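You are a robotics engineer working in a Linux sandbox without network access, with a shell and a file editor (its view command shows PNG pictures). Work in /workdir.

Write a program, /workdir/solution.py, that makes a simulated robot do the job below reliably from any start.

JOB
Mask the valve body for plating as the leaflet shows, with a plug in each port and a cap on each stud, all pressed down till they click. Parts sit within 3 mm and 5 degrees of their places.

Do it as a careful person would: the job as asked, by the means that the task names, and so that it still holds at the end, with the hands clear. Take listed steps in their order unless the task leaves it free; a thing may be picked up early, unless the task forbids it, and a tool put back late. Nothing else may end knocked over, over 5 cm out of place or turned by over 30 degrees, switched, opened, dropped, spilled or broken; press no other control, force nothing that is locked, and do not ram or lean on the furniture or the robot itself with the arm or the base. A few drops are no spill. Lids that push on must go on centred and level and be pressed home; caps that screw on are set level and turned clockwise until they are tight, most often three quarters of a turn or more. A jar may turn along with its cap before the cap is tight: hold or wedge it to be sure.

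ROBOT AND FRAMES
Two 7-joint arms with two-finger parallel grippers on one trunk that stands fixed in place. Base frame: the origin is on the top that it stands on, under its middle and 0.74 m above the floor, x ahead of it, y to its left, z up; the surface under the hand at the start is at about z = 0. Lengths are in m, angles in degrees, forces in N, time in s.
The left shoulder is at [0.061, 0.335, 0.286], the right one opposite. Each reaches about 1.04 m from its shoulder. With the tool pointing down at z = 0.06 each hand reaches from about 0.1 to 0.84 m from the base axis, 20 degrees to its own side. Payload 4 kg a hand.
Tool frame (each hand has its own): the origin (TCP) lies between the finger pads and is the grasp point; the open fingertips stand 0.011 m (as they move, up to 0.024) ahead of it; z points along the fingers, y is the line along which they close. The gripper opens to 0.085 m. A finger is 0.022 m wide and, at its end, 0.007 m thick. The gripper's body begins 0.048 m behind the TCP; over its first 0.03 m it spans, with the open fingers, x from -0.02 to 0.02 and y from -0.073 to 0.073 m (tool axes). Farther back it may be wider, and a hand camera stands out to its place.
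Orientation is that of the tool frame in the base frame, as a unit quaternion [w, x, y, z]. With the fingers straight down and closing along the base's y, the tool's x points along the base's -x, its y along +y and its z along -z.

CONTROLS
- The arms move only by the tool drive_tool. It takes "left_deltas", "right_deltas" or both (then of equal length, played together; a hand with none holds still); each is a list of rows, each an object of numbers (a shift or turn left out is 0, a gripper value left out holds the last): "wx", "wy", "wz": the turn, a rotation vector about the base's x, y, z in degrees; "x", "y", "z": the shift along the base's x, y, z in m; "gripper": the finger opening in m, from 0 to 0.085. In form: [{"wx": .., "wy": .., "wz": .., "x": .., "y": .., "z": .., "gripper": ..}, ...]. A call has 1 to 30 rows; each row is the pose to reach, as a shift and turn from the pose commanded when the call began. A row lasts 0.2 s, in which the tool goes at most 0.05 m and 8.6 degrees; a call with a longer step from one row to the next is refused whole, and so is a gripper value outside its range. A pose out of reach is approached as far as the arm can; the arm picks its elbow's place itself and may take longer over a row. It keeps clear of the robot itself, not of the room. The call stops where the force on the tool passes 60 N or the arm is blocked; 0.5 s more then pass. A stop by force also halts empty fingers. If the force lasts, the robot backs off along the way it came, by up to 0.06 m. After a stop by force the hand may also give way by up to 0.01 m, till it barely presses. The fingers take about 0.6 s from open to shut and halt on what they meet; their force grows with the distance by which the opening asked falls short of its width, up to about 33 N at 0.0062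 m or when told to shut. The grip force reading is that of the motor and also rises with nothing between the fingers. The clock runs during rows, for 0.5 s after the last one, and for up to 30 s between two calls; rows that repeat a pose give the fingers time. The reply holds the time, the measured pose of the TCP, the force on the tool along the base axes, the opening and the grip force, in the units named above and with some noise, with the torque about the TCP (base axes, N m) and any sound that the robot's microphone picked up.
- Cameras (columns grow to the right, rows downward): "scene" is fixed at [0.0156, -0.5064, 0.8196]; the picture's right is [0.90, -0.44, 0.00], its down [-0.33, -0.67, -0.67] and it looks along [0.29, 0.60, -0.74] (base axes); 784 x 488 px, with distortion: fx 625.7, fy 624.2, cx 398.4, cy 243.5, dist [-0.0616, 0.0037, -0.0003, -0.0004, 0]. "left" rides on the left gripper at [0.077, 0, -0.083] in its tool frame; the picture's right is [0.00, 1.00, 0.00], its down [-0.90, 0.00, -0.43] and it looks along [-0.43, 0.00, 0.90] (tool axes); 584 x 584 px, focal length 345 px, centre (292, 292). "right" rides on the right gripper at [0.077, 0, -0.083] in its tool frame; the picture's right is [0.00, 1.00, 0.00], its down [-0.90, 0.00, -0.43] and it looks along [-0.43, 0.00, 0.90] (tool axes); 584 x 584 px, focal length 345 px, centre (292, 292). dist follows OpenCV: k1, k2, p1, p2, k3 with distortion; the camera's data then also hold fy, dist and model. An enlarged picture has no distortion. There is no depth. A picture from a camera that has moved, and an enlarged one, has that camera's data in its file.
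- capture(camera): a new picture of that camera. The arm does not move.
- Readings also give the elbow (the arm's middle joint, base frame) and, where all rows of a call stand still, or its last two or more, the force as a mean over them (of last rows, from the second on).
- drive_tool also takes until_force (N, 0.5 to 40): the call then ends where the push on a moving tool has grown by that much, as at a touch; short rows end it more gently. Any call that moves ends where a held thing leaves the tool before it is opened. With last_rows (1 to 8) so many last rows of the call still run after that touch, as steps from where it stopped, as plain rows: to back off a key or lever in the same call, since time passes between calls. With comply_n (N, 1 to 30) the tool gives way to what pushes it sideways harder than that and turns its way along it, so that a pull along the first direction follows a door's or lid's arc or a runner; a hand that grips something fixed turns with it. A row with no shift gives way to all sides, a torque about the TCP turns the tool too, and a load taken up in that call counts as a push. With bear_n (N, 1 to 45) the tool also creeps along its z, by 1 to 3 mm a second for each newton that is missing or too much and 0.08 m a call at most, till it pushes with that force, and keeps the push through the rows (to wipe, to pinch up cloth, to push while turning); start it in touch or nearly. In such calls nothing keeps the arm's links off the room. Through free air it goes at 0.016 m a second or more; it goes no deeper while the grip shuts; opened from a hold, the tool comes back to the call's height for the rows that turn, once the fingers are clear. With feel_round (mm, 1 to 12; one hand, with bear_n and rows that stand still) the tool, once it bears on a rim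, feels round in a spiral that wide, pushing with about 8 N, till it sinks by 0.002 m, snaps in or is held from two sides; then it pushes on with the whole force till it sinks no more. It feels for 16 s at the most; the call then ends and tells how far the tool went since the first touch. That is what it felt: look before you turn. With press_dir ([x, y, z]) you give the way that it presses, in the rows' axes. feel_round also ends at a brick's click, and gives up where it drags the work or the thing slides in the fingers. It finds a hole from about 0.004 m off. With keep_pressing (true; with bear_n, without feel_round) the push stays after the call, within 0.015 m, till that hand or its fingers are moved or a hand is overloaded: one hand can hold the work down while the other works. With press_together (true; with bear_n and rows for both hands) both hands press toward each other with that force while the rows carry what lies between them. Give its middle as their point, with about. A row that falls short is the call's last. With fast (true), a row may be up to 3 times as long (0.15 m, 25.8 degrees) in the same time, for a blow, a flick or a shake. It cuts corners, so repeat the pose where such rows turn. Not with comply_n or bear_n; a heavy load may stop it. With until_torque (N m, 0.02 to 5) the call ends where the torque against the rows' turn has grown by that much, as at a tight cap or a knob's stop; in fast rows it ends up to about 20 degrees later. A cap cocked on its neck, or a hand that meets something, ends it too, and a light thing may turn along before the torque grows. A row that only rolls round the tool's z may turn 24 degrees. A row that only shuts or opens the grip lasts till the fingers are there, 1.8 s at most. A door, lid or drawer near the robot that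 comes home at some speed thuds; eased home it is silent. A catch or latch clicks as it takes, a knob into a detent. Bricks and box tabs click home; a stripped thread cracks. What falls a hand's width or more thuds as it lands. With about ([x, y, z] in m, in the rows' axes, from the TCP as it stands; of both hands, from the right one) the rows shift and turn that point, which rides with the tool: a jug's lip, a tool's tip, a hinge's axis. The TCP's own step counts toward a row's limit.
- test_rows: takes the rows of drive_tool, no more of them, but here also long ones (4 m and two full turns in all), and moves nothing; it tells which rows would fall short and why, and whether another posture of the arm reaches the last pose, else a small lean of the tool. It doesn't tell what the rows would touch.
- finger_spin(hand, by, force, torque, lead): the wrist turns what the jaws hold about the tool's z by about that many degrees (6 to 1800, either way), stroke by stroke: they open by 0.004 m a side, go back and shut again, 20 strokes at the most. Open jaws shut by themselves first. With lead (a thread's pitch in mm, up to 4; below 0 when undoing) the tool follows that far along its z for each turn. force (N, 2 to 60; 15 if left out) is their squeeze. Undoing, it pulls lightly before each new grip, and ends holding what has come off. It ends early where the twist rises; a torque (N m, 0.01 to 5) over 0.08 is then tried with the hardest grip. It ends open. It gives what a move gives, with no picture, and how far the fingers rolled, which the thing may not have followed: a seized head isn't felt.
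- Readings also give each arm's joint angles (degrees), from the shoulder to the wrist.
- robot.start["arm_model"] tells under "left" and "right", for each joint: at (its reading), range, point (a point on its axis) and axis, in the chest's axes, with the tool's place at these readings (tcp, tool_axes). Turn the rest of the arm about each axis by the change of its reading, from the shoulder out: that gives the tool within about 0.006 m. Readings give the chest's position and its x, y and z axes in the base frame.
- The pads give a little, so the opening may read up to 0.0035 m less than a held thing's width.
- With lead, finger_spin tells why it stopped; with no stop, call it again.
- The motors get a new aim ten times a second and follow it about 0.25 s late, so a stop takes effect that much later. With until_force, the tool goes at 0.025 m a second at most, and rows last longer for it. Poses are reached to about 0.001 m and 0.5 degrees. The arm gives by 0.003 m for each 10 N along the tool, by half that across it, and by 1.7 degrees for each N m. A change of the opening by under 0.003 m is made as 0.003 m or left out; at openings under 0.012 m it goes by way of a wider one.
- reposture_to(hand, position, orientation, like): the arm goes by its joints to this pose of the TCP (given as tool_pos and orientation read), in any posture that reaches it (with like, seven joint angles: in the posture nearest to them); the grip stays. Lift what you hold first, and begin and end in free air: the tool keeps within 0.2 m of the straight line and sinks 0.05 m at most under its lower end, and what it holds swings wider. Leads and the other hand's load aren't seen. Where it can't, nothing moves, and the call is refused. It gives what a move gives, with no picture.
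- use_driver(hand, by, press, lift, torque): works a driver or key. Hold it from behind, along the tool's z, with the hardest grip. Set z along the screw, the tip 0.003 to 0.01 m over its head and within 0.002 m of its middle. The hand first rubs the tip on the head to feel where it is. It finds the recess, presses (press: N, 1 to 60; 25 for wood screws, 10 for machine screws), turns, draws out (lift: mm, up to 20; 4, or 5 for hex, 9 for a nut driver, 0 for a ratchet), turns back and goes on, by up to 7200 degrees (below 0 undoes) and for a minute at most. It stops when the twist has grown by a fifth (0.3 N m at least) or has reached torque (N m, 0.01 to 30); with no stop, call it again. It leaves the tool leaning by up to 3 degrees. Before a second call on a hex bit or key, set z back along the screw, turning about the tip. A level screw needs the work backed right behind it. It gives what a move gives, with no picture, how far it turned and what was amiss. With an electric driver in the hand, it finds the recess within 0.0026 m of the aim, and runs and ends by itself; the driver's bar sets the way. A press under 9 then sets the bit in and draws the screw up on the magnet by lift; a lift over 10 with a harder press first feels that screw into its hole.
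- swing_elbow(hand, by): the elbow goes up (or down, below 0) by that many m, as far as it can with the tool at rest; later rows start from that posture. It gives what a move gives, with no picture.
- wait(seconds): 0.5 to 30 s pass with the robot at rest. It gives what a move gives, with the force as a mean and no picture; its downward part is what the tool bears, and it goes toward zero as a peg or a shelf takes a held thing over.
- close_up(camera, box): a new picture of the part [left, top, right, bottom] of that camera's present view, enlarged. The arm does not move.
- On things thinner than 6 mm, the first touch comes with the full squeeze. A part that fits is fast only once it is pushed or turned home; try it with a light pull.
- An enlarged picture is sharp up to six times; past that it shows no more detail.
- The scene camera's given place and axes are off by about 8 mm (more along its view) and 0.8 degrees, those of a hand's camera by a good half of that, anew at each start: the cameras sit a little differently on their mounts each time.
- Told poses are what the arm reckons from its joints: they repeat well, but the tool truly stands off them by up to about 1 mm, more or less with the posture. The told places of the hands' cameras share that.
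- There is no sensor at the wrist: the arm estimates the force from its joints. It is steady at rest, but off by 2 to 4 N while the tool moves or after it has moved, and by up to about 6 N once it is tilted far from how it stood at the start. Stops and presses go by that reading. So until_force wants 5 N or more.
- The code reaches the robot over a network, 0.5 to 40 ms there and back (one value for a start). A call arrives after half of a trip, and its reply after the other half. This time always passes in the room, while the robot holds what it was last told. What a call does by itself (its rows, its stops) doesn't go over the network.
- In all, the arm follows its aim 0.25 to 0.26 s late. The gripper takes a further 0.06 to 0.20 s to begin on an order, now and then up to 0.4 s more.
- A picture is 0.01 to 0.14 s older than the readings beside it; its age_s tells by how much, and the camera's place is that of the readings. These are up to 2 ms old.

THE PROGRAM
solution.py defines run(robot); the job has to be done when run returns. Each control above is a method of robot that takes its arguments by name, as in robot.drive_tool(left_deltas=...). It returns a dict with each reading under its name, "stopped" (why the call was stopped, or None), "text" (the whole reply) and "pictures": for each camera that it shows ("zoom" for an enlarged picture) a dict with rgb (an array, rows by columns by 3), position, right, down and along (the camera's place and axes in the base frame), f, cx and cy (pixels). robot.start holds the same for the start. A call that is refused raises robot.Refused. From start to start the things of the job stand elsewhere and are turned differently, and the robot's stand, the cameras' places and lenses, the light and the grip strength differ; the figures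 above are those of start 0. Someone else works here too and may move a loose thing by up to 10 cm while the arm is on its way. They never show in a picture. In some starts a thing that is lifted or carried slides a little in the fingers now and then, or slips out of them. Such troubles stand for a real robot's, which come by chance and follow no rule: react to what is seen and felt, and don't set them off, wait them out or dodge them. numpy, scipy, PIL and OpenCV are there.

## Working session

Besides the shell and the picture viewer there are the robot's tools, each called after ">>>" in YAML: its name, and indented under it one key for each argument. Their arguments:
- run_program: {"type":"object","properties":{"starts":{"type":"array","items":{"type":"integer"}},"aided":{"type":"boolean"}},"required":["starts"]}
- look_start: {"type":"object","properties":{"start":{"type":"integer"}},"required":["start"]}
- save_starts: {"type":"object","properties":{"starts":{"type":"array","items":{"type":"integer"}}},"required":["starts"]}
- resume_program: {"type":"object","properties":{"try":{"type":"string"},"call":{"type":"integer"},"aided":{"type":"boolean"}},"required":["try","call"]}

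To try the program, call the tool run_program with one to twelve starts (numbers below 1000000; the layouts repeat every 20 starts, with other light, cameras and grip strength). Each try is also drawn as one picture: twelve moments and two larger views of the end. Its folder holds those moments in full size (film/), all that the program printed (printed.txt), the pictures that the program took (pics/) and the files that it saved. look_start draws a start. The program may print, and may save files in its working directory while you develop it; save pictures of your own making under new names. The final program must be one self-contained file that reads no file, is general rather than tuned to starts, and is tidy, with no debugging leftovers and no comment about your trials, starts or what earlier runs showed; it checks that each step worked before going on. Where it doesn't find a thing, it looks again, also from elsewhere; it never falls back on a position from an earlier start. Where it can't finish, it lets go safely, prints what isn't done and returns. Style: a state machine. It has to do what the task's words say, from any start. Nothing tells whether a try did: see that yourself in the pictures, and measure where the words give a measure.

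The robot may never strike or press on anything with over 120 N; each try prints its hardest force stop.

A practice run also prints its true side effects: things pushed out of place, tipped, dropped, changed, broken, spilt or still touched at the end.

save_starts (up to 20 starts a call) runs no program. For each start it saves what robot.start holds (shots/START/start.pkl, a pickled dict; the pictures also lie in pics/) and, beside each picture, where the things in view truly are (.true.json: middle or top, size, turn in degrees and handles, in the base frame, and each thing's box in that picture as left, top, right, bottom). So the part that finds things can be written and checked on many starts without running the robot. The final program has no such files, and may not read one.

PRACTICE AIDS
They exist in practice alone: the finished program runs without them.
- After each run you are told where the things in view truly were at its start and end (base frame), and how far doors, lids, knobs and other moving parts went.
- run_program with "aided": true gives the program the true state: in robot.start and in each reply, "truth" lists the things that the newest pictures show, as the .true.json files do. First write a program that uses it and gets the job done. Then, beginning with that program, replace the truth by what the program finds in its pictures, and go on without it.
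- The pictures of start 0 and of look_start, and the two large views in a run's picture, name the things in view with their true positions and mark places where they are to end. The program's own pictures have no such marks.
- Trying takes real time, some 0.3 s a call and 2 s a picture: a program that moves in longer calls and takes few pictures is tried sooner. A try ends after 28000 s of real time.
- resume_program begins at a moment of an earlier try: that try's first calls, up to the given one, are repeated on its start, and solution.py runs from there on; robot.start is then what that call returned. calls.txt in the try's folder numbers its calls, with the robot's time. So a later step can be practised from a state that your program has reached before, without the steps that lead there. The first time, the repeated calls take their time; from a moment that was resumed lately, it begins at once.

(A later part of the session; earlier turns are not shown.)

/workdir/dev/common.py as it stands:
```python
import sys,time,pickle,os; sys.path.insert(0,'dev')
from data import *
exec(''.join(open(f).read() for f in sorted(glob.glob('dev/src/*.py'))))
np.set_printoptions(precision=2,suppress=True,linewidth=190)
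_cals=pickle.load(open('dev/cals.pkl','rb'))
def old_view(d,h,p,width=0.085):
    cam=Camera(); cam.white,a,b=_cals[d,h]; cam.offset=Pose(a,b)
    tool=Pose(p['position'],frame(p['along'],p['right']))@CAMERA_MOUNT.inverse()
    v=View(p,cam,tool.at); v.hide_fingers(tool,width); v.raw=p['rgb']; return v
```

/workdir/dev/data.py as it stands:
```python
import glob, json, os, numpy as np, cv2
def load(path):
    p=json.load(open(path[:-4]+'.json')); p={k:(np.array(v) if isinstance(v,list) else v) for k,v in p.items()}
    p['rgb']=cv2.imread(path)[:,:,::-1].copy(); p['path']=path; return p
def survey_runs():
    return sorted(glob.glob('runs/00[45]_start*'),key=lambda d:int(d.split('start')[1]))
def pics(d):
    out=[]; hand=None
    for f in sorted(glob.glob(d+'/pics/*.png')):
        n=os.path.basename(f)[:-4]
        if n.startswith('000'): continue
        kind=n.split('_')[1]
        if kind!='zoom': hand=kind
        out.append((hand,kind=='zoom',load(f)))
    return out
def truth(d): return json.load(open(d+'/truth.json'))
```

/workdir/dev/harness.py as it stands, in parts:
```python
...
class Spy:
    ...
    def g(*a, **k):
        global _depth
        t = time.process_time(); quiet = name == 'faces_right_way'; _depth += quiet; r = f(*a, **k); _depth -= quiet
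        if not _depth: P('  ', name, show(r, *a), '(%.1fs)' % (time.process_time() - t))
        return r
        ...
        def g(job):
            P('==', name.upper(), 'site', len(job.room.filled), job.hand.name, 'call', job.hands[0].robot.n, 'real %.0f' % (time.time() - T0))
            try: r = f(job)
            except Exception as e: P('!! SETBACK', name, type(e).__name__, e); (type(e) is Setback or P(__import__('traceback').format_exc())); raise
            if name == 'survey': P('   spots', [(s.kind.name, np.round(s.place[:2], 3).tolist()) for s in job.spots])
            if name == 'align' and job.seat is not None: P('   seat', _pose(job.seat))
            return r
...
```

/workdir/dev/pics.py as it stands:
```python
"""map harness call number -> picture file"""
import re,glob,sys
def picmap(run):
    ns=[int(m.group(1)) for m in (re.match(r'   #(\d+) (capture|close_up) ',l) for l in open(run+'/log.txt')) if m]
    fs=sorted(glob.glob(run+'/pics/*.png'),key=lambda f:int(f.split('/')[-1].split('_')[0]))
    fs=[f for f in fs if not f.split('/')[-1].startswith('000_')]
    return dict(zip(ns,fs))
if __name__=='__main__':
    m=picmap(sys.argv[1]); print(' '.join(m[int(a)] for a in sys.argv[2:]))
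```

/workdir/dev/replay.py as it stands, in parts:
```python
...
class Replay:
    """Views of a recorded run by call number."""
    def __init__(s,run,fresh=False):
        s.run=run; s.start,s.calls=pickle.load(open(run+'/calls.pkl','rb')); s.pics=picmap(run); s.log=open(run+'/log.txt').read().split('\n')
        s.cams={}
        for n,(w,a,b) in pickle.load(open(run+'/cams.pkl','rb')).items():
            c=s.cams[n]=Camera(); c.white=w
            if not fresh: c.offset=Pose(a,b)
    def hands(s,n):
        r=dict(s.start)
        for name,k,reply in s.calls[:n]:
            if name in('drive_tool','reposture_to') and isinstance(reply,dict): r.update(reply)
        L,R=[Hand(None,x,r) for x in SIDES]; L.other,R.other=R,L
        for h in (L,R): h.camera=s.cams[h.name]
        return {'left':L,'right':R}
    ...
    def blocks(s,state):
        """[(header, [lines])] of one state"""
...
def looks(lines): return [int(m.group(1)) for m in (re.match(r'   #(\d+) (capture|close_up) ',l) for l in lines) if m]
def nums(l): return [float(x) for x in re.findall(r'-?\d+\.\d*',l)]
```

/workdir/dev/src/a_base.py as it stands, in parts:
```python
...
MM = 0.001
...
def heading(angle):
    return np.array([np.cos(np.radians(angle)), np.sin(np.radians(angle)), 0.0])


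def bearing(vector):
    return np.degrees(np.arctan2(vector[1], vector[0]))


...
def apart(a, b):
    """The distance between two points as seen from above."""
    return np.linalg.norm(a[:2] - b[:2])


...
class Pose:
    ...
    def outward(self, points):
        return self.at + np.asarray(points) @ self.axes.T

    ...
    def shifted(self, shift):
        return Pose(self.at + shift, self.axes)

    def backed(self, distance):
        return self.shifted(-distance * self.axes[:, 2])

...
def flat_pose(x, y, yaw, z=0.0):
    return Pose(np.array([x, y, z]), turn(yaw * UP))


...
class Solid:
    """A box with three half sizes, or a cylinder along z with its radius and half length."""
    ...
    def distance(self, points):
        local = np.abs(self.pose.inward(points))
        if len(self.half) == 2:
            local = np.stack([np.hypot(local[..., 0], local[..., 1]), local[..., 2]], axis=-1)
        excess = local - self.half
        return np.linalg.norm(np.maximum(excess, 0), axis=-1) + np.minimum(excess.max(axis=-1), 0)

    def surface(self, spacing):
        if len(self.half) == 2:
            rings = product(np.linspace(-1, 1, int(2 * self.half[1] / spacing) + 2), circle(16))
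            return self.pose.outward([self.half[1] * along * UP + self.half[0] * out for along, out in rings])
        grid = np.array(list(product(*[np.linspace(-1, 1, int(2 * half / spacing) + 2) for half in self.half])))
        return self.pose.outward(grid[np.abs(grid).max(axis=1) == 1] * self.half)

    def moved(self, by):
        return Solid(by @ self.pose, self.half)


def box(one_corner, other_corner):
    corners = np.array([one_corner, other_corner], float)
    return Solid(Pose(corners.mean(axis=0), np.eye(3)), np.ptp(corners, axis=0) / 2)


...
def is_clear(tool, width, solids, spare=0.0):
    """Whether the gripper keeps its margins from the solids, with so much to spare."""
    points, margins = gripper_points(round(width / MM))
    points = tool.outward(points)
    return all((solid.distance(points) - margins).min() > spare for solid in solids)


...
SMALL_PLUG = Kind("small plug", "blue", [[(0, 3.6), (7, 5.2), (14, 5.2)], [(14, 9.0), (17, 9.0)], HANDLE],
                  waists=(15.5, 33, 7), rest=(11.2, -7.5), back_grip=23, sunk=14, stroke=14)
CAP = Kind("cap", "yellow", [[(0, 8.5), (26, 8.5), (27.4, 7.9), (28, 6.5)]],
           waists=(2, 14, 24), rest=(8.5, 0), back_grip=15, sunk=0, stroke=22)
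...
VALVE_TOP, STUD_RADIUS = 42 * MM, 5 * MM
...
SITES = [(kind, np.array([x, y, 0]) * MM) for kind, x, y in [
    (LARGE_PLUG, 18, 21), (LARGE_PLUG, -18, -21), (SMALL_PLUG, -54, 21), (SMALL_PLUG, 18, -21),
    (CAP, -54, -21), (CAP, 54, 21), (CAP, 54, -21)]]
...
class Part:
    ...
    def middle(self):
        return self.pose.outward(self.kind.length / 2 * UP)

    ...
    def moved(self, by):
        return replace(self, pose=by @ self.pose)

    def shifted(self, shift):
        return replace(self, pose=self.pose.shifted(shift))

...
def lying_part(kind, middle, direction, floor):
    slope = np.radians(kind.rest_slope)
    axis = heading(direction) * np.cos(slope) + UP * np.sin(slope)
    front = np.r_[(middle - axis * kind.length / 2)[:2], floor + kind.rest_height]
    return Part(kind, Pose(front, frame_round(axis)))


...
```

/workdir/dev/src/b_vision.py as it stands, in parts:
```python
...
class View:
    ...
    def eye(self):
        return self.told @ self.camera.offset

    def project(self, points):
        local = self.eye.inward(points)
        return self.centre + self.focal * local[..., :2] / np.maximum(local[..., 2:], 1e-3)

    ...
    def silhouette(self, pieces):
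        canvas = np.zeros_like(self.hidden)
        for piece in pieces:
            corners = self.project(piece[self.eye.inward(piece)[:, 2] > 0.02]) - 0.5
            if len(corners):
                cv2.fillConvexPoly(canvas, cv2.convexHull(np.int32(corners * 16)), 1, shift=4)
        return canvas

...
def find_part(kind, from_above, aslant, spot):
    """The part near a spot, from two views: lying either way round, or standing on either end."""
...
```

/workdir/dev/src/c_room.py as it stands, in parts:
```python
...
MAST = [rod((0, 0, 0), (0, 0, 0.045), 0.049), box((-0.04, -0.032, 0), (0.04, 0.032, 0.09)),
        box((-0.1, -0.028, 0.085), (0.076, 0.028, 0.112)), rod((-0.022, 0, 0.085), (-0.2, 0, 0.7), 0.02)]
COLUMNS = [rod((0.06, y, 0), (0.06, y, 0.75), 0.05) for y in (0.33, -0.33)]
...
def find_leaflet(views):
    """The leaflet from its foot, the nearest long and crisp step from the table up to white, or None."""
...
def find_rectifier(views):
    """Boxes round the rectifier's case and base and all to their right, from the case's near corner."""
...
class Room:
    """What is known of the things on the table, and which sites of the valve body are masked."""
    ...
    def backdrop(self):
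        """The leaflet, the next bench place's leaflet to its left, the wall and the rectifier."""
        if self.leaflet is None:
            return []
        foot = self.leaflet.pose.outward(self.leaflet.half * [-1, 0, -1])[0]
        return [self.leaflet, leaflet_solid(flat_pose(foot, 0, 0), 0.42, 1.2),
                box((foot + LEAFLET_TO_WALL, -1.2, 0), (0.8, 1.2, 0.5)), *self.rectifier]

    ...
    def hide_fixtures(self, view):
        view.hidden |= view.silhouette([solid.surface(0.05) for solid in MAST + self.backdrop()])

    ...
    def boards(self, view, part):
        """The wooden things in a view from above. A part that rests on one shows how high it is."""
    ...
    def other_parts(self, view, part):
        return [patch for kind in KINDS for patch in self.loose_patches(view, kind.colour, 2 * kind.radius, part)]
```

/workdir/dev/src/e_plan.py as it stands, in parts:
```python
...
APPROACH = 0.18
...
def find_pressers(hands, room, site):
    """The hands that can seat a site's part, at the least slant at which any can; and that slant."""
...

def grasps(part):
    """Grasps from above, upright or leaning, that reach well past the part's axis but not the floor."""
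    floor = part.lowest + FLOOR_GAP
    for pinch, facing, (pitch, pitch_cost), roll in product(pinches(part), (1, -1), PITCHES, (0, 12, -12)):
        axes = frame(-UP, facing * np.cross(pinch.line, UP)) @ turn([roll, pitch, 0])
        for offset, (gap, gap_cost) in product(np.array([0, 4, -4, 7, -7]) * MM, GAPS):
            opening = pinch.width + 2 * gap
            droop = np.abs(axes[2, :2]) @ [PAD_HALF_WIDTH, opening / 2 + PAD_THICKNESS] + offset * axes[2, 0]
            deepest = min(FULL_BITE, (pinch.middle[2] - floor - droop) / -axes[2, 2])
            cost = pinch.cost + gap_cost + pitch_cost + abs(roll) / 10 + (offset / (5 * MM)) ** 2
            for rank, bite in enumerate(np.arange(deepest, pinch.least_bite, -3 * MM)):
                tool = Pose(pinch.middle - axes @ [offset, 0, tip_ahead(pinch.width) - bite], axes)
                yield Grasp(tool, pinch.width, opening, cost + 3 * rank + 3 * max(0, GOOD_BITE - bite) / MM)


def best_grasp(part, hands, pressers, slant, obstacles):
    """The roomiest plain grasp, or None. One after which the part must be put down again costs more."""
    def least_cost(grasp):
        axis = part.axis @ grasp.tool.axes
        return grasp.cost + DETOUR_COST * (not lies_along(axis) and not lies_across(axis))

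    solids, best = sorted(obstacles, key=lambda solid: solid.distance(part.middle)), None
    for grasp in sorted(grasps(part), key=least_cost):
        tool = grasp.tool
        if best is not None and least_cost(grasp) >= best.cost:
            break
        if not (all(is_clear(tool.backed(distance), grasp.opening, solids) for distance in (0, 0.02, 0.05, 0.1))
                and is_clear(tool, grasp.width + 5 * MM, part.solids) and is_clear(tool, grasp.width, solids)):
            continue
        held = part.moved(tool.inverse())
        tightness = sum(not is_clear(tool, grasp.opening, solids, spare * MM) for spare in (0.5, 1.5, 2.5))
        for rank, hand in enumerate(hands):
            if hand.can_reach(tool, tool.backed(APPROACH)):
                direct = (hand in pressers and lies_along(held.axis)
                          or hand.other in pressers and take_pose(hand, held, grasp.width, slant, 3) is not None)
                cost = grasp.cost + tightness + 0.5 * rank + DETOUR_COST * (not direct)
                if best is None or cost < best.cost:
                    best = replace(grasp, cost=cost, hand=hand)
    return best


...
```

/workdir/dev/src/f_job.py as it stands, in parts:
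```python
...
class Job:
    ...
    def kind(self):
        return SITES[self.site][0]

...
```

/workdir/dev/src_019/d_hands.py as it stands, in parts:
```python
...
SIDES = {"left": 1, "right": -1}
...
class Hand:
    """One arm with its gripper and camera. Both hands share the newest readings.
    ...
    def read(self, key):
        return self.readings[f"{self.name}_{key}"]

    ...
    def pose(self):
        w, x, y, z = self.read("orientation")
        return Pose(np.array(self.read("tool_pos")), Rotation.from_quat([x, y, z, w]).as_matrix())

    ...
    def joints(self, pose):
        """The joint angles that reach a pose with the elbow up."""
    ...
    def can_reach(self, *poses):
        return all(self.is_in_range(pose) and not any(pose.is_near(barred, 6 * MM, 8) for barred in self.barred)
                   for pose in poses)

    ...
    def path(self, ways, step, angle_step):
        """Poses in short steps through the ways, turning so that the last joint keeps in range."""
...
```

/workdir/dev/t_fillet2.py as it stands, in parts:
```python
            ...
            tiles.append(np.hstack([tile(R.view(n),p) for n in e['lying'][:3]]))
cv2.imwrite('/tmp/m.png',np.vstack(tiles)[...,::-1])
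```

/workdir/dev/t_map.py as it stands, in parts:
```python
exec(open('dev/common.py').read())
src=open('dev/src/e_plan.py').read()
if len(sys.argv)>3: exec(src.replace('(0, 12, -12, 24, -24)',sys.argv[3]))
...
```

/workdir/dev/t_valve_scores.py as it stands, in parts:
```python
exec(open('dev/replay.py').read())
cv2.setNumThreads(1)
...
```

```bash
cd /workdir
cat > dev/mk_rooms.py <<'E'
exec(open('dev/replay.py').read())
runs={}
for run in sorted(glob.glob('runs/01[13456789]_*')):
    if os.path.exists(run+'/cams.pkl'): runs[int(run.split('start')[1])%20]=run
out={}
flat=lambda S:[(s.pose.at,s.pose.axes,s.half) for s in S]
for lay in sorted(runs):
    r=Replay(runs[lay]); room=Room(); views=[r.view(n) for n in looks(r.blocks('SURVEY')[0][1])]
    room.leaflet=find_leaflet(views); room.rectifier=find_rectifier(views)
    v=nums([l for l in r.log if l.startswith('VALVE')][0]); room.valve=flat_pose(v[0]*MM,v[1]*MM,v[3],VALVE_TOP)
    far=lying_part(CAP,np.array([2,2,0.]),0,0); boards=[]
    for view in views:
        room.hide_fixtures(view)
        bs=room.boards(view,far)
        for i in range(0,len(bs),4):
            b=bs[i]
            if b.half[0]>0.05 and b.half[1]>0.015:
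                same=[g for g in boards if apart(g[0].pose.at,b.pose.at)<0.07]
                if not same: boards.append(bs[i:i+4])
                elif same[0][0].half[:2].prod()<b.half[:2].prod()<1.0: boards[[id(g) for g in boards].index(id(same[0]))]=bs[i:i+4]
    out[lay]=dict(leaflet=flat([room.leaflet]),rectifier=flat(room.rectifier),valve=v,boards=flat([s for g in boards for s in g]))
    print(lay,v,[(g[0].pose.at[:2],g[0].half[:2]) for g in boards],[s.pose.outward(s.half*[-1,1,1])[:2] for s in room.rectifier[:1]])
pickle.dump(out,open('dev/rooms.pkl','wb'))
E
python3 dev/mk_rooms.py 2>&1 | sed 's/array//g' | cut -c1-220
```

```text
0 [172.97, -78.38, 41.17, 45.2] [(([0.3 , 0.39]), ([0.12, 0.1 ])), (([0.29, 0.1 ]), ([0.09, 0.03])), (([0.25, 0.45]), ([0.06, 0.04])), (([ 0.28, -0.22]), ([0.07, 0.03]))] [([ 0.43, -0.41])]
1 [259.5, -9.97, 41.78, -89.6] [(([ 0.38, -0.19]), ([0.07, 0.03])), (([0.3 , 0.41]), ([0.1 , 0.09])), (([0.29, 0.15]), ([0.09, 0.03])), (([0.31, 0.34]), ([0.1 , 0.03]))] [([ 0.44, -0.36])]
2 [237.29, -122.39, 40.88, -52.6] [(([0.25, 0.37]), ([0.15, 0.1 ])), (([0.24, 0.05]), ([0.09, 0.03])), (([ 0.23, -0.27]), ([0.07, 0.03]))] [([ 0.38, -0.46])]
3 [179.59, -80.85, 41.79, 17.9] [(([0.31, 0.39]), ([0.12, 0.1 ])), (([0.29, 0.1 ]), ([0.09, 0.03])), (([0.31, 0.32]), ([0.1 , 0.05])), (([0.25, 0.44]), ([0.07, 0.04])), (([ 0.28, -0.22]), ([0.07, 0.03]))] [([ 0.43, -0.41
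4 [259.36, -59.96, 41.34, -89.7] [(([ 0.28, -0.22]), ([0.07, 0.03])), (([0.3 , 0.39]), ([0.12, 0.1 ])), (([0.29, 0.1 ]), ([0.09, 0.03])), (([0.25, 0.44]), ([0.07, 0.04]))] [([ 0.43, -0.41])]
5 [260.23, 39.48, 41.8, -89.9] [(([ 0.28, -0.12]), ([0.07, 0.03])), (([0.31, 0.44]), ([0.1 , 0.07])), (([0.3, 0.2]), ([0.09, 0.03]))] [([ 0.43, -0.31])]
6 [286.4, 94.59, 42.0, -142.6] [(([ 0.23, -0.07]), ([0.07, 0.03])), (([0.25, 0.46]), ([0.1 , 0.05])), (([0.24, 0.25]), ([0.09, 0.03]))] [([ 0.38, -0.26])]
7 [295.05, -56.47, 41.66, 177.8] [(([0.3 , 0.37]), ([0.15, 0.1 ])), (([0.3 , 0.05]), ([0.09, 0.03])), (([ 0.28, -0.27]), ([0.07, 0.03]))] [([ 0.44, -0.47])]
8 [310.36, -2.28, 41.82, -144.8] [(([0.31, 0.44]), ([0.1 , 0.08])), (([0.3, 0.2]), ([0.09, 0.03])), (([ 0.23, -0.16]), ([0.08, 0.03]))] [([ 0.43, -0.31])]
9 [238.95, 69.05, 41.52, -2.3] [(([0.26, 0.23]), ([0.09, 0.03])), (([ 0.23, -0.12]), ([0.07, 0.03])), (([0.26, 0.44]), ([0.1 , 0.07]))] [([ 0.38, -0.31])]
10 [213.92, 46.55, 41.16, 174.4] [(([ 0.28, -0.07]), ([0.07, 0.03])), (([0.31, 0.47]), ([0.1 , 0.05])), (([0.3 , 0.25]), ([0.09, 0.03]))] [([ 0.43, -0.26])]
11 [285.24, -63.52, 41.55, -175.7] [(([0.3 , 0.39]), ([0.12, 0.1 ])), (([0.3, 0.1]), ([0.09, 0.03])), (([0.25, 0.44]), ([0.07, 0.04])), (([ 0.28, -0.22]), ([0.07, 0.03]))] [([ 0.43, -0.41])]
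12 [190.65, -82.75, 41.33, -2.3] [(([0.25, 0.39]), ([0.12, 0.1 ])), (([0.25, 0.1 ]), ([0.09, 0.03])), (([ 0.23, -0.22]), ([0.07, 0.03]))] [([ 0.38, -0.41])]
13 [159.22, -2.72, 42.05, 151.1] [(([ 0.23, -0.17]), ([0.07, 0.03])), (([0.25, 0.42]), ([0.1, 0.1])), (([0.24, 0.15]), ([0.09, 0.03]))] [([ 0.38, -0.36])]
14 [326.11, -22.76, 41.67, -20.2] [(([0.3 , 0.39]), ([0.12, 0.1 ])), (([0.3, 0.1]), ([0.09, 0.03])), (([0.24, 0.46]), ([0.05, 0.03])), (([ 0.28, -0.22]), ([0.07, 0.03]))] [([ 0.43, -0.41])]
15 [204.63, -71.36, 41.34, 110.7] [(([0.31, 0.4 ]), ([0.12, 0.1 ])), (([0.29, 0.1 ]), ([0.09, 0.03])), (([0.24, 0.45]), ([0.06, 0.03])), (([ 0.28, -0.22]), ([0.07, 0.03]))] [([ 0.43, -0.41])]
16 [273.49, 8.76, 42.0, -88.5] [(([0.31, 0.44]), ([0.1 , 0.07])), (([ 0.28, -0.12]), ([0.07, 0.03])), (([0.3, 0.2]), ([0.09, 0.03]))] [([ 0.43, -0.31])]
17 [229.46, -294.81, 41.62, -179.7] [(([ 0.23, -0.17]), ([0.07, 0.03])), (([0.26, 0.43]), ([0.1, 0.1])), (([0.25, 0.15]), ([0.09, 0.03]))] [([ 0.38, -0.36])]
18 [320.73, 76.89, 41.89, -176.3] [(([0.3 , 0.45]), ([0.1 , 0.08])), (([0.29, 0.2 ]), ([0.09, 0.03])), (([ 0.15, -0.1 ]), ([0.07, 0.03]))] [([ 0.44, -0.31])]
19 [335.24, -150.6, 41.91, -95.7] [(([0.3 , 0.37]), ([0.14, 0.1 ])), (([0.29, 0.05]), ([0.09, 0.03])), (([0.23, 0.44]), ([0.05, 0.03])), (([ 0.29, -0.3 ]), ([0.07, 0.03]))] [([ 0.43, -0.46])]
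```

```bash
cd /workdir; cat > dev/t_drop.py <<'E'
"""grasp availability for dropped parts that roll until they meet something"""
exec(open('dev/common.py').read())
rooms=pickle.load(open('dev/rooms.pkl','rb'))
S=lambda L:[Solid(Pose(a,b),h) for a,b,h in L]
L,R=[Hand(None,x,{}) for x in SIDES]; L.other,R.other=R,L
def scene(lay,site):
    d=rooms[lay]; room=Room(); room.leaflet=S(d['leaflet'])[0]; room.rectifier=S(d['rectifier']); v=d['valve']
    room.valve=flat_pose(v[0]*MM,v[1]*MM,v[3],VALVE_TOP); room.filled=set(range(site))
    c=room.rectifier[0].pose.outward(room.rectifier[0].half*[-1,1,1])
    leads=[box((c[0]-0.06+dx-.007,c[1]-0.043+dy-.018,0),(c[0]-0.06+dx+.007,c[1]-0.043+dy+.018,0.018)) for dx,dy in ((0,0),(-.08,-.03))]
    return room,S(d['boards']),leads
def case(seed):
    rng=np.random.default_rng(seed); lay=seed%20; site=int(rng.integers(7)); kind=SITES[site][0]; room,boards,leads=scene(lay,site)
    solids=room.solids()+boards+leads
    def gap(p):
        pts=np.vstack([s.surface(4*MM) for s in p.solids]); return min(s.distance(pts).min() for s in solids)
    while True:
        at=np.array([0.28,-0.02,0])+rng.normal(size=3)*[.05,.11,0]; yaw=rng.uniform(0,360); p=lying_part(kind,at,yaw,0)
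        if gap(p)>0.002: break
    way=heading(rng.uniform(0,360)); left=min(rng.exponential(0.11),0.32)
    while left>0:
        q=p.shifted(way*0.003)
        if gap(q)<0: 
            p2=p.shifted(-way*rng.exponential(0.012)*(rng.random()<0.6)); p=p2 if gap(p2)>0 else p; break
        p=q; left-=0.003
    return room,boards,leads,p,site
if __name__=='__main__':
    if len(sys.argv)>3: exec(open(sys.argv[3]).read())
    seeds=eval(sys.argv[1]); out={}
    for seed in seeds:
        room,boards,leads,p,site=case(seed); pr,sl=find_pressers([L,R],room,site); t=time.time()
        g=best_grasp(p,[L,R],pr,sl,room.solids()+boards+leads)
        near=sorted((s.distance(p.middle),n) for n,ss in (('mast',MAST),('col',COLUMNS),('leaf',room.backdrop()[:3]),('rect',room.rectifier),('valve',room.solids()[len(MAST+COLUMNS+room.backdrop()):]),('board',boards),('lead',leads)) for s in ss)
        out[seed]=(None if g is None else float(g.cost),p.kind.name,p.middle[:2],near[0],time.time()-t)
        pickle.dump(out,open(sys.argv[2],'wb'))
E
export OMP_NUM_THREADS=1 OPENBLAS_NUM_THREADS=1; (timeout 500 python3 dev/t_drop.py "range(0,200)" /tmp/d0.pkl & timeout 500 python3 dev/t_drop.py "range(200,400)" /tmp/d1.pkl; wait); cat > /tmp/ds.py <<'E'
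import pickle,sys,numpy as np
np.set_printoptions(precision=3,suppress=True)
o={}
for f in sys.argv[1:]: o.update(pickle.load(open(f,'rb')))
c=[v[0] for v in o.values()]; print(len(o),'none',sum(x is None for x in c),'>=20',sum(x is not None and x>=20 for x in c),'12-20',sum(x is not None and 12<=x<20 for x in c),'tmax %.1f'%max(v[4] for v in o.values()))
for s,v in o.items():
    if v[0] is None: print(s,v[1],v[2],'%s %.0f'%(v[3][1],v[3][0]*1e3))
print([s for s,v in o.items() if v[0] is None])
E
python3 /tmp/ds.py /tmp/d0.pkl /tmp/d1.pkl
```

```text
400 none 1 >=20 10 12-20 49 tmax 6.8
273 large plug [ 0.413 -0.333] rect 12
[273]
```

```bash
cd /workdir; cat > /tmp/t_17.py <<'E'
exec(open('dev/replay.py').read())
r=Replay('runs/023_start17'); room=Room(); views=[r.view(n) for n in looks(r.blocks('SURVEY')[0][1])]
room.leaflet=find_leaflet(views); room.rectifier=find_rectifier(views); room.valve=flat_pose(.2287,-.2948,180,VALVE_TOP); room.filled={0,1,2}
print([s.pose.outward(s.half*[-1,1,1])*1e3 for s in room.rectifier]); print([l for l in r.log if 'find_rect' in l])
b=[x for x in r.blocks('INSPECT') if 'call 341' in x[0]][0][1]; ns=looks(b); wide=r.view(ns[0]); room.hide_fixtures(wide)
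part=find_part(SMALL_PLUG,r.view(ns[1]),r.view(ns[2]),np.array([.339,-.368,.01]))
boards,others=room.boards(wide,part),room.other_parts(wide,part); hs=list(r.hands(341).values()); pr,sl=find_pressers(hs,room,3)
print([(s.pose.at*1e3,s.half*1e3) for s in others if apart(s.pose.at,part.middle)<0.1])
src=open('dev/src/e_plan.py').read(); g=src[src.index('def grasps'):src.index('def best_grasp')]
for rolls in ((0,12,-12),(0,12,-12,24,-24),(0,12,-12,24,-24,36,-36)):
    exec(g.replace('(0, 12, -12)',str(rolls)))
    for name,ob in (('all',others),('nudge',[])):
        t=time.time(); G=best_grasp(part,hs,pr,sl,room.solids()+boards+ob)
        print(rolls,name,G and (G.hand.name,round(G.cost,1),round(G.width*1e3),round(G.opening*1e3),G.tool.axes[:,2],G.tool.axes[:,1]),'%.1fs'%(time.time()-t))
im=wide.raw.copy()
for s in room.rectifier+others:
    cv2.drawContours(im,cv2.findContours(wide.silhouette([s.surface(0.03)]),cv2.RETR_LIST,cv2.CHAIN_APPROX_NONE)[0],-1,(255,0,255),1)
cv2.imwrite('/tmp/m.png',cv2.resize(im[:330,150:,::-1],None,fx=2.5,fy=2.5,interpolation=cv2.INTER_CUBIC))
E
python3 /tmp/t_17.py | sed 's/array//g'
```

```text
[([ 380.89, -362.59,  160.  ]), ([ 366.89, -348.59,   15.  ])]
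['   find_rectifier [ 0.38 -0.36  0.16] (0.0s)', '   find_rectifier [ 0.38 -0.36  0.16] (0.0s)', '   find_rectifier [ 0.38 -0.36  0.16] (0.0s)', '   find_rectifier [ 0.38 -0.36  0.16] (0.0s)', '   find_rectifier [ 0.38 -0.36  0.16] (0.0s)', '   find_rectifier [ 0.38 -0.36  0.16] (0.0s)', '   find_rectifier [ 0.38 -0.36  0.16] (0.0s)']
[(([ 320.05, -457.65,   11.5 ]), ([ 7.34,  1.56, 11.5 ])), (([ 321.93, -413.5 ,   11.5 ]), ([21.2 ,  6.85, 11.5 ]))]
(0, 12, -12) all None 1.2s
(0, 12, -12) nudge None 1.1s
(0, 12, -12, 24, -24) all None 1.2s
(0, 12, -12, 24, -24) nudge None 1.2s
(0, 12, -12, 24, -24, 36, -36) all None 1.2s
(0, 12, -12, 24, -24, 36, -36) nudge None 1.2s
```

View /tmp/m.png

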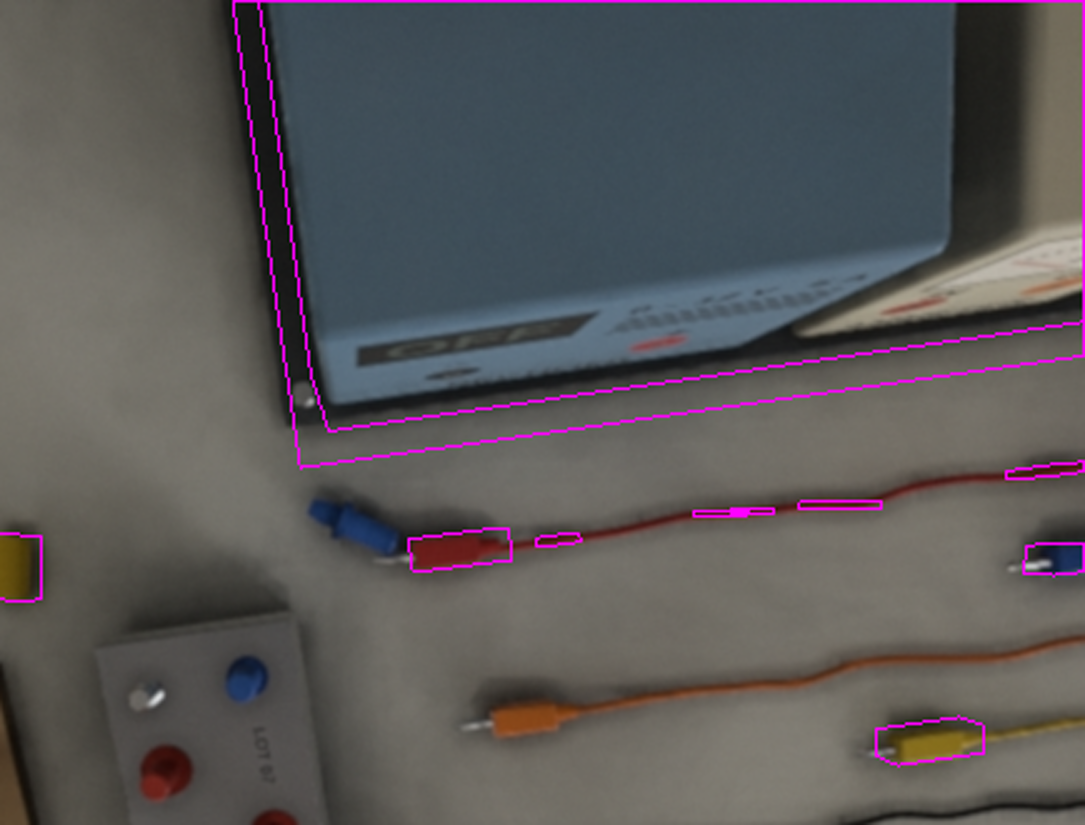

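```bash
cd /workdir; cat dev/t_rect.py | head -30; cat > /tmp/t_r2.py <<'E'
exec(open('dev/replay.py').read())
r=Replay('runs/023_start17'); ims=[]
caps=[n for n,c in enumerate(r.calls,1) if c[0]=='capture' and c[1]['camera']=='right']
for n in caps[-12:]:
    v=r.view(n); print(n,v.eye.at,v.project(np.array([.395,-.37,0.01])))
for n in [int(a) for a in sys.argv[1:]]:
    v=r.view(n); im=cv2.resize(np.clip(v.raw*1.5,0,255).astype(np.uint8),None,fx=1.6,fy=1.6,interpolation=cv2.INTER_CUBIC)
    for s,c in ((box((.396,-.372,0.008),(.53,-.54,.108)),(255,0,255)),(box((.385,-.358,0),(.55,-.9,.008)),(0,255,0))):
        P=s.pose.outward(np.array(list(product((-1,1),repeat=3)))*s.half); px=v.project(P)*1.6
        for i in range(8):
            for j in (1,2,4):
                if not i&j: cv2.line(im,tuple(np.int32(px[i])),tuple(np.int32(px[i|j])),c,1)
    ims.append(im)
if ims: cv2.imwrite('/tmp/m.png',np.hstack(ims)[:,:,::-1])
E
python3 /tmp/t_r2.py
```

```text
exec(open('dev/replay.py').read())
import glob
def spots(room,views):
    out=[]
    for view,kind in product(views,KINDS):
        for p in room.spots(view,kind):
            if all(k is not kind or apart(q,p)>0.022 for k,q in out): out.append((kind,p))
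    return out
for run in sorted(glob.glob('runs/011_*')+glob.glob('runs/013_*')+glob.glob('runs/014_*')):
    r=Replay(run,fresh=True); ns=looks(r.blocks('SURVEY')[0][1]); views=[r.view(n) for n in ns]
    room=Room(); room.leaflet=find_leaflet(views); room.rectifier=find_rectifier(views)
    for v in views: room.hide_backdrop(v)
    res=[]
    for lo in (39,35):
        COLOURS['yellow']=(lo,)+COLOURS['yellow'][1:]
        s=spots(room,views); res.append([sum(k is kind for k,_ in s) for kind in KINDS])
    hs=r.hands(0); free=[is_clear(looking_from(np.array(e)*[1,sd,1],0,t),0.085,room.solids(),15*MM) for sd in (1,-1) for e,t in SURVEY_EYES]
    print(run[5:],room.rectifier and room.rectifier.pose.outward(room.rectifier.half*[-1,1,1]),res,''.join('01'[int(f)] for f in free), [(k.name[0],p[:2].round(2).tolist()) for k,p in s if p[0]>0.44 or abs(p[1])>0.3])
383 [ 0.34 -0.37  0.41] [284.68 158.5 ]
388 [ 0.34 -0.37  0.41] [285.45 155.37]
395 [ 0.36 -0.15  0.46] [123.85 285.51]
398 [ 0.13 -0.19  0.43] [144.75 504.48]
401 [ 0.03 -0.11  0.46] [ 94.36 566.82]
422 [ 0.34 -0.37  0.41] [285.34 158.59]
427 [ 0.34 -0.37  0.41] [285.07 155.07]
434 [ 0.36 -0.15  0.46] [124.87 286.18]
437 [ 0.13 -0.19  0.43] [144.64 505.62]
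440 [ 0.03 -0.11  0.46] [ 93.42 567.74]
461 [ 0.34 -0.37  0.41] [285.33 158.04]
466 [ 0.34 -0.37  0.41] [286.43 155.76]
```

```bash
cd /workdir; python3 /tmp/t_r2.py 383 398 >/dev/null
```

```text
(no output)
```

View /tmp/m.png

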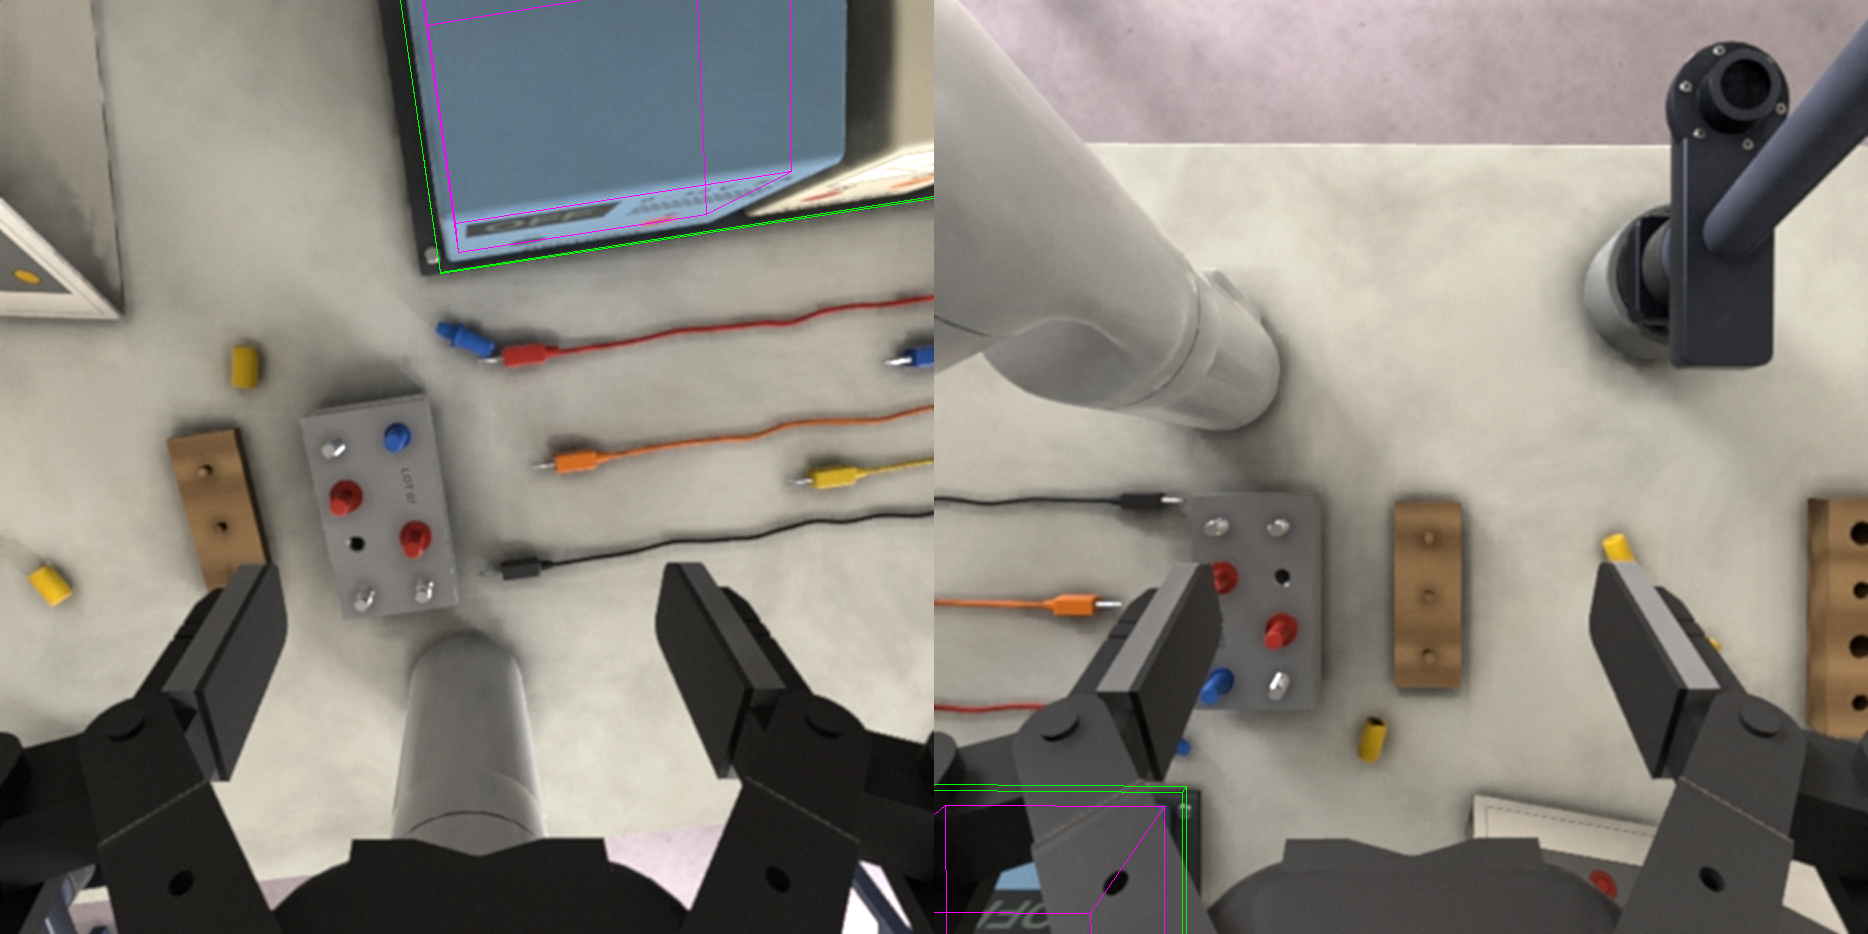

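```bash
cd /workdir; cat > /tmp/t_r3.py <<'E'
exec(open('dev/replay.py').read())
E={0:[],1:[]}
for run in sorted(glob.glob('runs/01[1679]_*')+glob.glob('runs/02[23]_*')):
    if not os.path.exists(run+'/cams.pkl'): continue
    for i,(h,b) in enumerate(Replay(run).blocks('SURVEY')[:2]):
        r=Replay(run,fresh=i==0); ns=looks(b)
        if not ns: continue
        s=find_rectifier([r.view(n) for n in ns])
        if not s: print(run,i,'none'); continue
        c=s[0].pose.outward(s[0].half*[-1,1,1])[:2]*1e3+[8,-8]
        E[i].append([(c[0]-390+25)%50-25,(c[1]+365+25)%50-25])
for i in E:
    e=np.array(E[i]); print(i,len(e),'x',np.percentile(e[:,0],[0,5,50,95,100]),'y',np.percentile(e[:,1],[0,5,50,95,100]))
E
python3 /tmp/t_r3.py
```

```text
0 56 x [-10.92  -8.92   0.22   7.55   8.63] y [-21.84 -14.67  -4.83   3.58   6.33]
1 15 x [-2.44 -2.06  0.4   4.5   7.01] y [-10.86  -8.63  -5.35  -2.03  -0.56]
```

```bash
cd /workdir; cat > /tmp/t_17b.py <<'E'
exec(open('/tmp/t_17.py').read().split("src=open")[0])
from collections import Counter
for dc,db in ((0,0),(0,9),(4,9),(8,13)):
    rect=[room.rectifier[0].moved(flat_pose(dc*MM,0,0)),room.rectifier[1].moved(flat_pose(db*MM,0,0))]
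    keep=room.rectifier; room.rectifier=rect; sol=room.solids()+boards+others; room.rectifier=keep
    ok=[g for g in grasps(part) if all(is_clear(g.tool.backed(d),g.opening,sorted(sol,key=lambda s:s.distance(part.middle))[:14]) for d in (0,.02,.05,.1)) and is_clear(g.tool,g.width+5*MM,part.solids)]
    print(dc,db,'clear',len(ok))
    for g in sorted(ok,key=lambda g:g.cost)[:8]: print('   %.1f w%.0f'%(g.cost,g.width*1e3),g.tool.at*1e3,g.tool.axes[:,2],g.tool.axes[:,0],[(h.name[0],np.int32(h.joints(g.tool)[[1,3,5,6]]),np.int32(h.joints(g.tool.backed(APPROACH))[[1,3,5,6]]),bool(h.can_reach(g.tool,g.tool.backed(APPROACH)))) for h in hs])
    G=best_grasp(part,hs,pr,sl,sol); print('  best',G and (G.hand.name,G.cost))
E
python3 /tmp/t_17b.py | sed 's/array//g;s/, dtype=int32//g'
```

```text
[([ 380.89, -362.59,  160.  ]), ([ 366.89, -348.59,   15.  ])]
['   find_rectifier [ 0.38 -0.36  0.16] (0.0s)', '   find_rectifier [ 0.38 -0.36  0.16] (0.0s)', '   find_rectifier [ 0.38 -0.36  0.16] (0.0s)', '   find_rectifier [ 0.38 -0.36  0.16] (0.0s)', '   find_rectifier [ 0.38 -0.36  0.16] (0.0s)', '   find_rectifier [ 0.38 -0.36  0.16] (0.0s)', '   find_rectifier [ 0.38 -0.36  0.16] (0.0s)']
[(([ 320.05, -457.65,   11.5 ]), ([ 7.34,  1.56, 11.5 ])), (([ 321.93, -413.5 ,   11.5 ]), ([21.2 ,  6.85, 11.5 ]))]
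0 0 clear 0
  best None
0 9 clear 0
  best None
4 9 clear 0
  best None
8 13 clear 2
   26.1 w35 [ 344.66 -361.24   31.19] [ 0.05 -0.2  -0.98] [-0.97 -0.23  0.  ] [('l', ([ 67,  42,  57, 101]), ([ 52,  43,  72, 100]), True), ('r', ([ 31, 138,  14, 131]), ([  3, 125,  52, 169]), True)]
   26.7 w35 [ 344.68 -361.3    30.88] [ 0.05 -0.2  -0.98] [-0.97 -0.23  0.  ] [('l', ([ 67,  42,  57, 101]), ([ 52,  43,  72, 100]), True), ('r', ([ 31, 138,  14, 131]), ([  3, 125,  52, 169]), True)]
  best ('left', np.float64(37.11735155848295))
```

```bash
cd /workdir; cat > dev/t_drop2.py <<'E'
"""parts that end near the rectifier or the leaflet's foot"""
exec(open('dev/t_drop.py').read().split("def case")[0])
def case(seed):
    rng=np.random.default_rng(seed); lay=seed%20; site=int(rng.integers(7)); kind=SITES[site][0]; room,boards,leads=scene(lay,site)
    solids=room.solids()+boards+leads; c=room.rectifier[0].pose.outward(room.rectifier[0].half*[-1,1,1])
    def gap(p):
        pts=np.vstack([s.surface(4*MM) for s in p.solids]); return min(s.distance(pts).min() for s in solids)
    while True:
        if seed%40<28: at=np.r_[c[0]+rng.uniform(-.1,0),c[1]+rng.uniform(-.1,.06),0]; zone='rect'
        else: at=room.leaflet.pose.outward(room.leaflet.half*[-1,rng.uniform(-1.1,1.1),-1])-[rng.uniform(0,.035),0,0]; zone='leaf'
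        p=lying_part(kind,at,rng.uniform(0,360),0)
        if gap(p)>0: return room,boards,leads,p,site,zone
def plan(room,boards,leads,p,pr,sl): return best_grasp(p,[L,R],pr,sl,room.solids()+boards+leads)
if __name__=='__main__':
    if len(sys.argv)>3: exec(open(sys.argv[3]).read())
    seeds=eval(sys.argv[1]); out={}
    for seed in seeds:
        room,boards,leads,p,site,zone=case(seed); pr,sl=find_pressers([L,R],room,site); t=time.time()
        g=plan(room,boards,leads,p,pr,sl); c=room.rectifier[0].pose.outward(room.rectifier[0].half*[-1,1,1])
        out[seed]=(None if g is None else float(g.cost),p.kind.name+' yaw %d'%bearing(p.axis),(p.middle-c)[:2] if zone=='rect' else p.middle[:2],(0,zone),time.time()-t)
        pickle.dump(out,open(sys.argv[2],'wb'))
E
export OMP_NUM_THREADS=1 OPENBLAS_NUM_THREADS=1; (timeout 500 python3 dev/t_drop2.py "range(0,120)" /tmp/e0.pkl & timeout 500 python3 dev/t_drop2.py "range(120,240)" /tmp/e1.pkl; wait); python3 /tmp/ds.py /tmp/e0.pkl /tmp/e1.pkl
```

```text
240 none 9 >=20 23 12-20 27 tmax 4.2
49 large plug yaw -80 [-0.034 -0.098] rect 0
66 cap yaw -135 [-0.031 -0.088] rect 0
85 cap yaw -170 [-0.034 -0.072] rect 0
93 cap yaw -10 [-0.034 -0.091] rect 0
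100 cap yaw -167 [-0.042 -0.004] rect 0
104 cap yaw 45 [-0.031 -0.065] rect 0
156 cap yaw 26 [ 0.482 -0.247] leaf 0
161 cap yaw 94 [-0.028 -0.062] rect 0
183 cap yaw 14 [-0.007  0.043] rect 0
[49, 66, 85, 93, 100, 104, 156, 161, 183]
```

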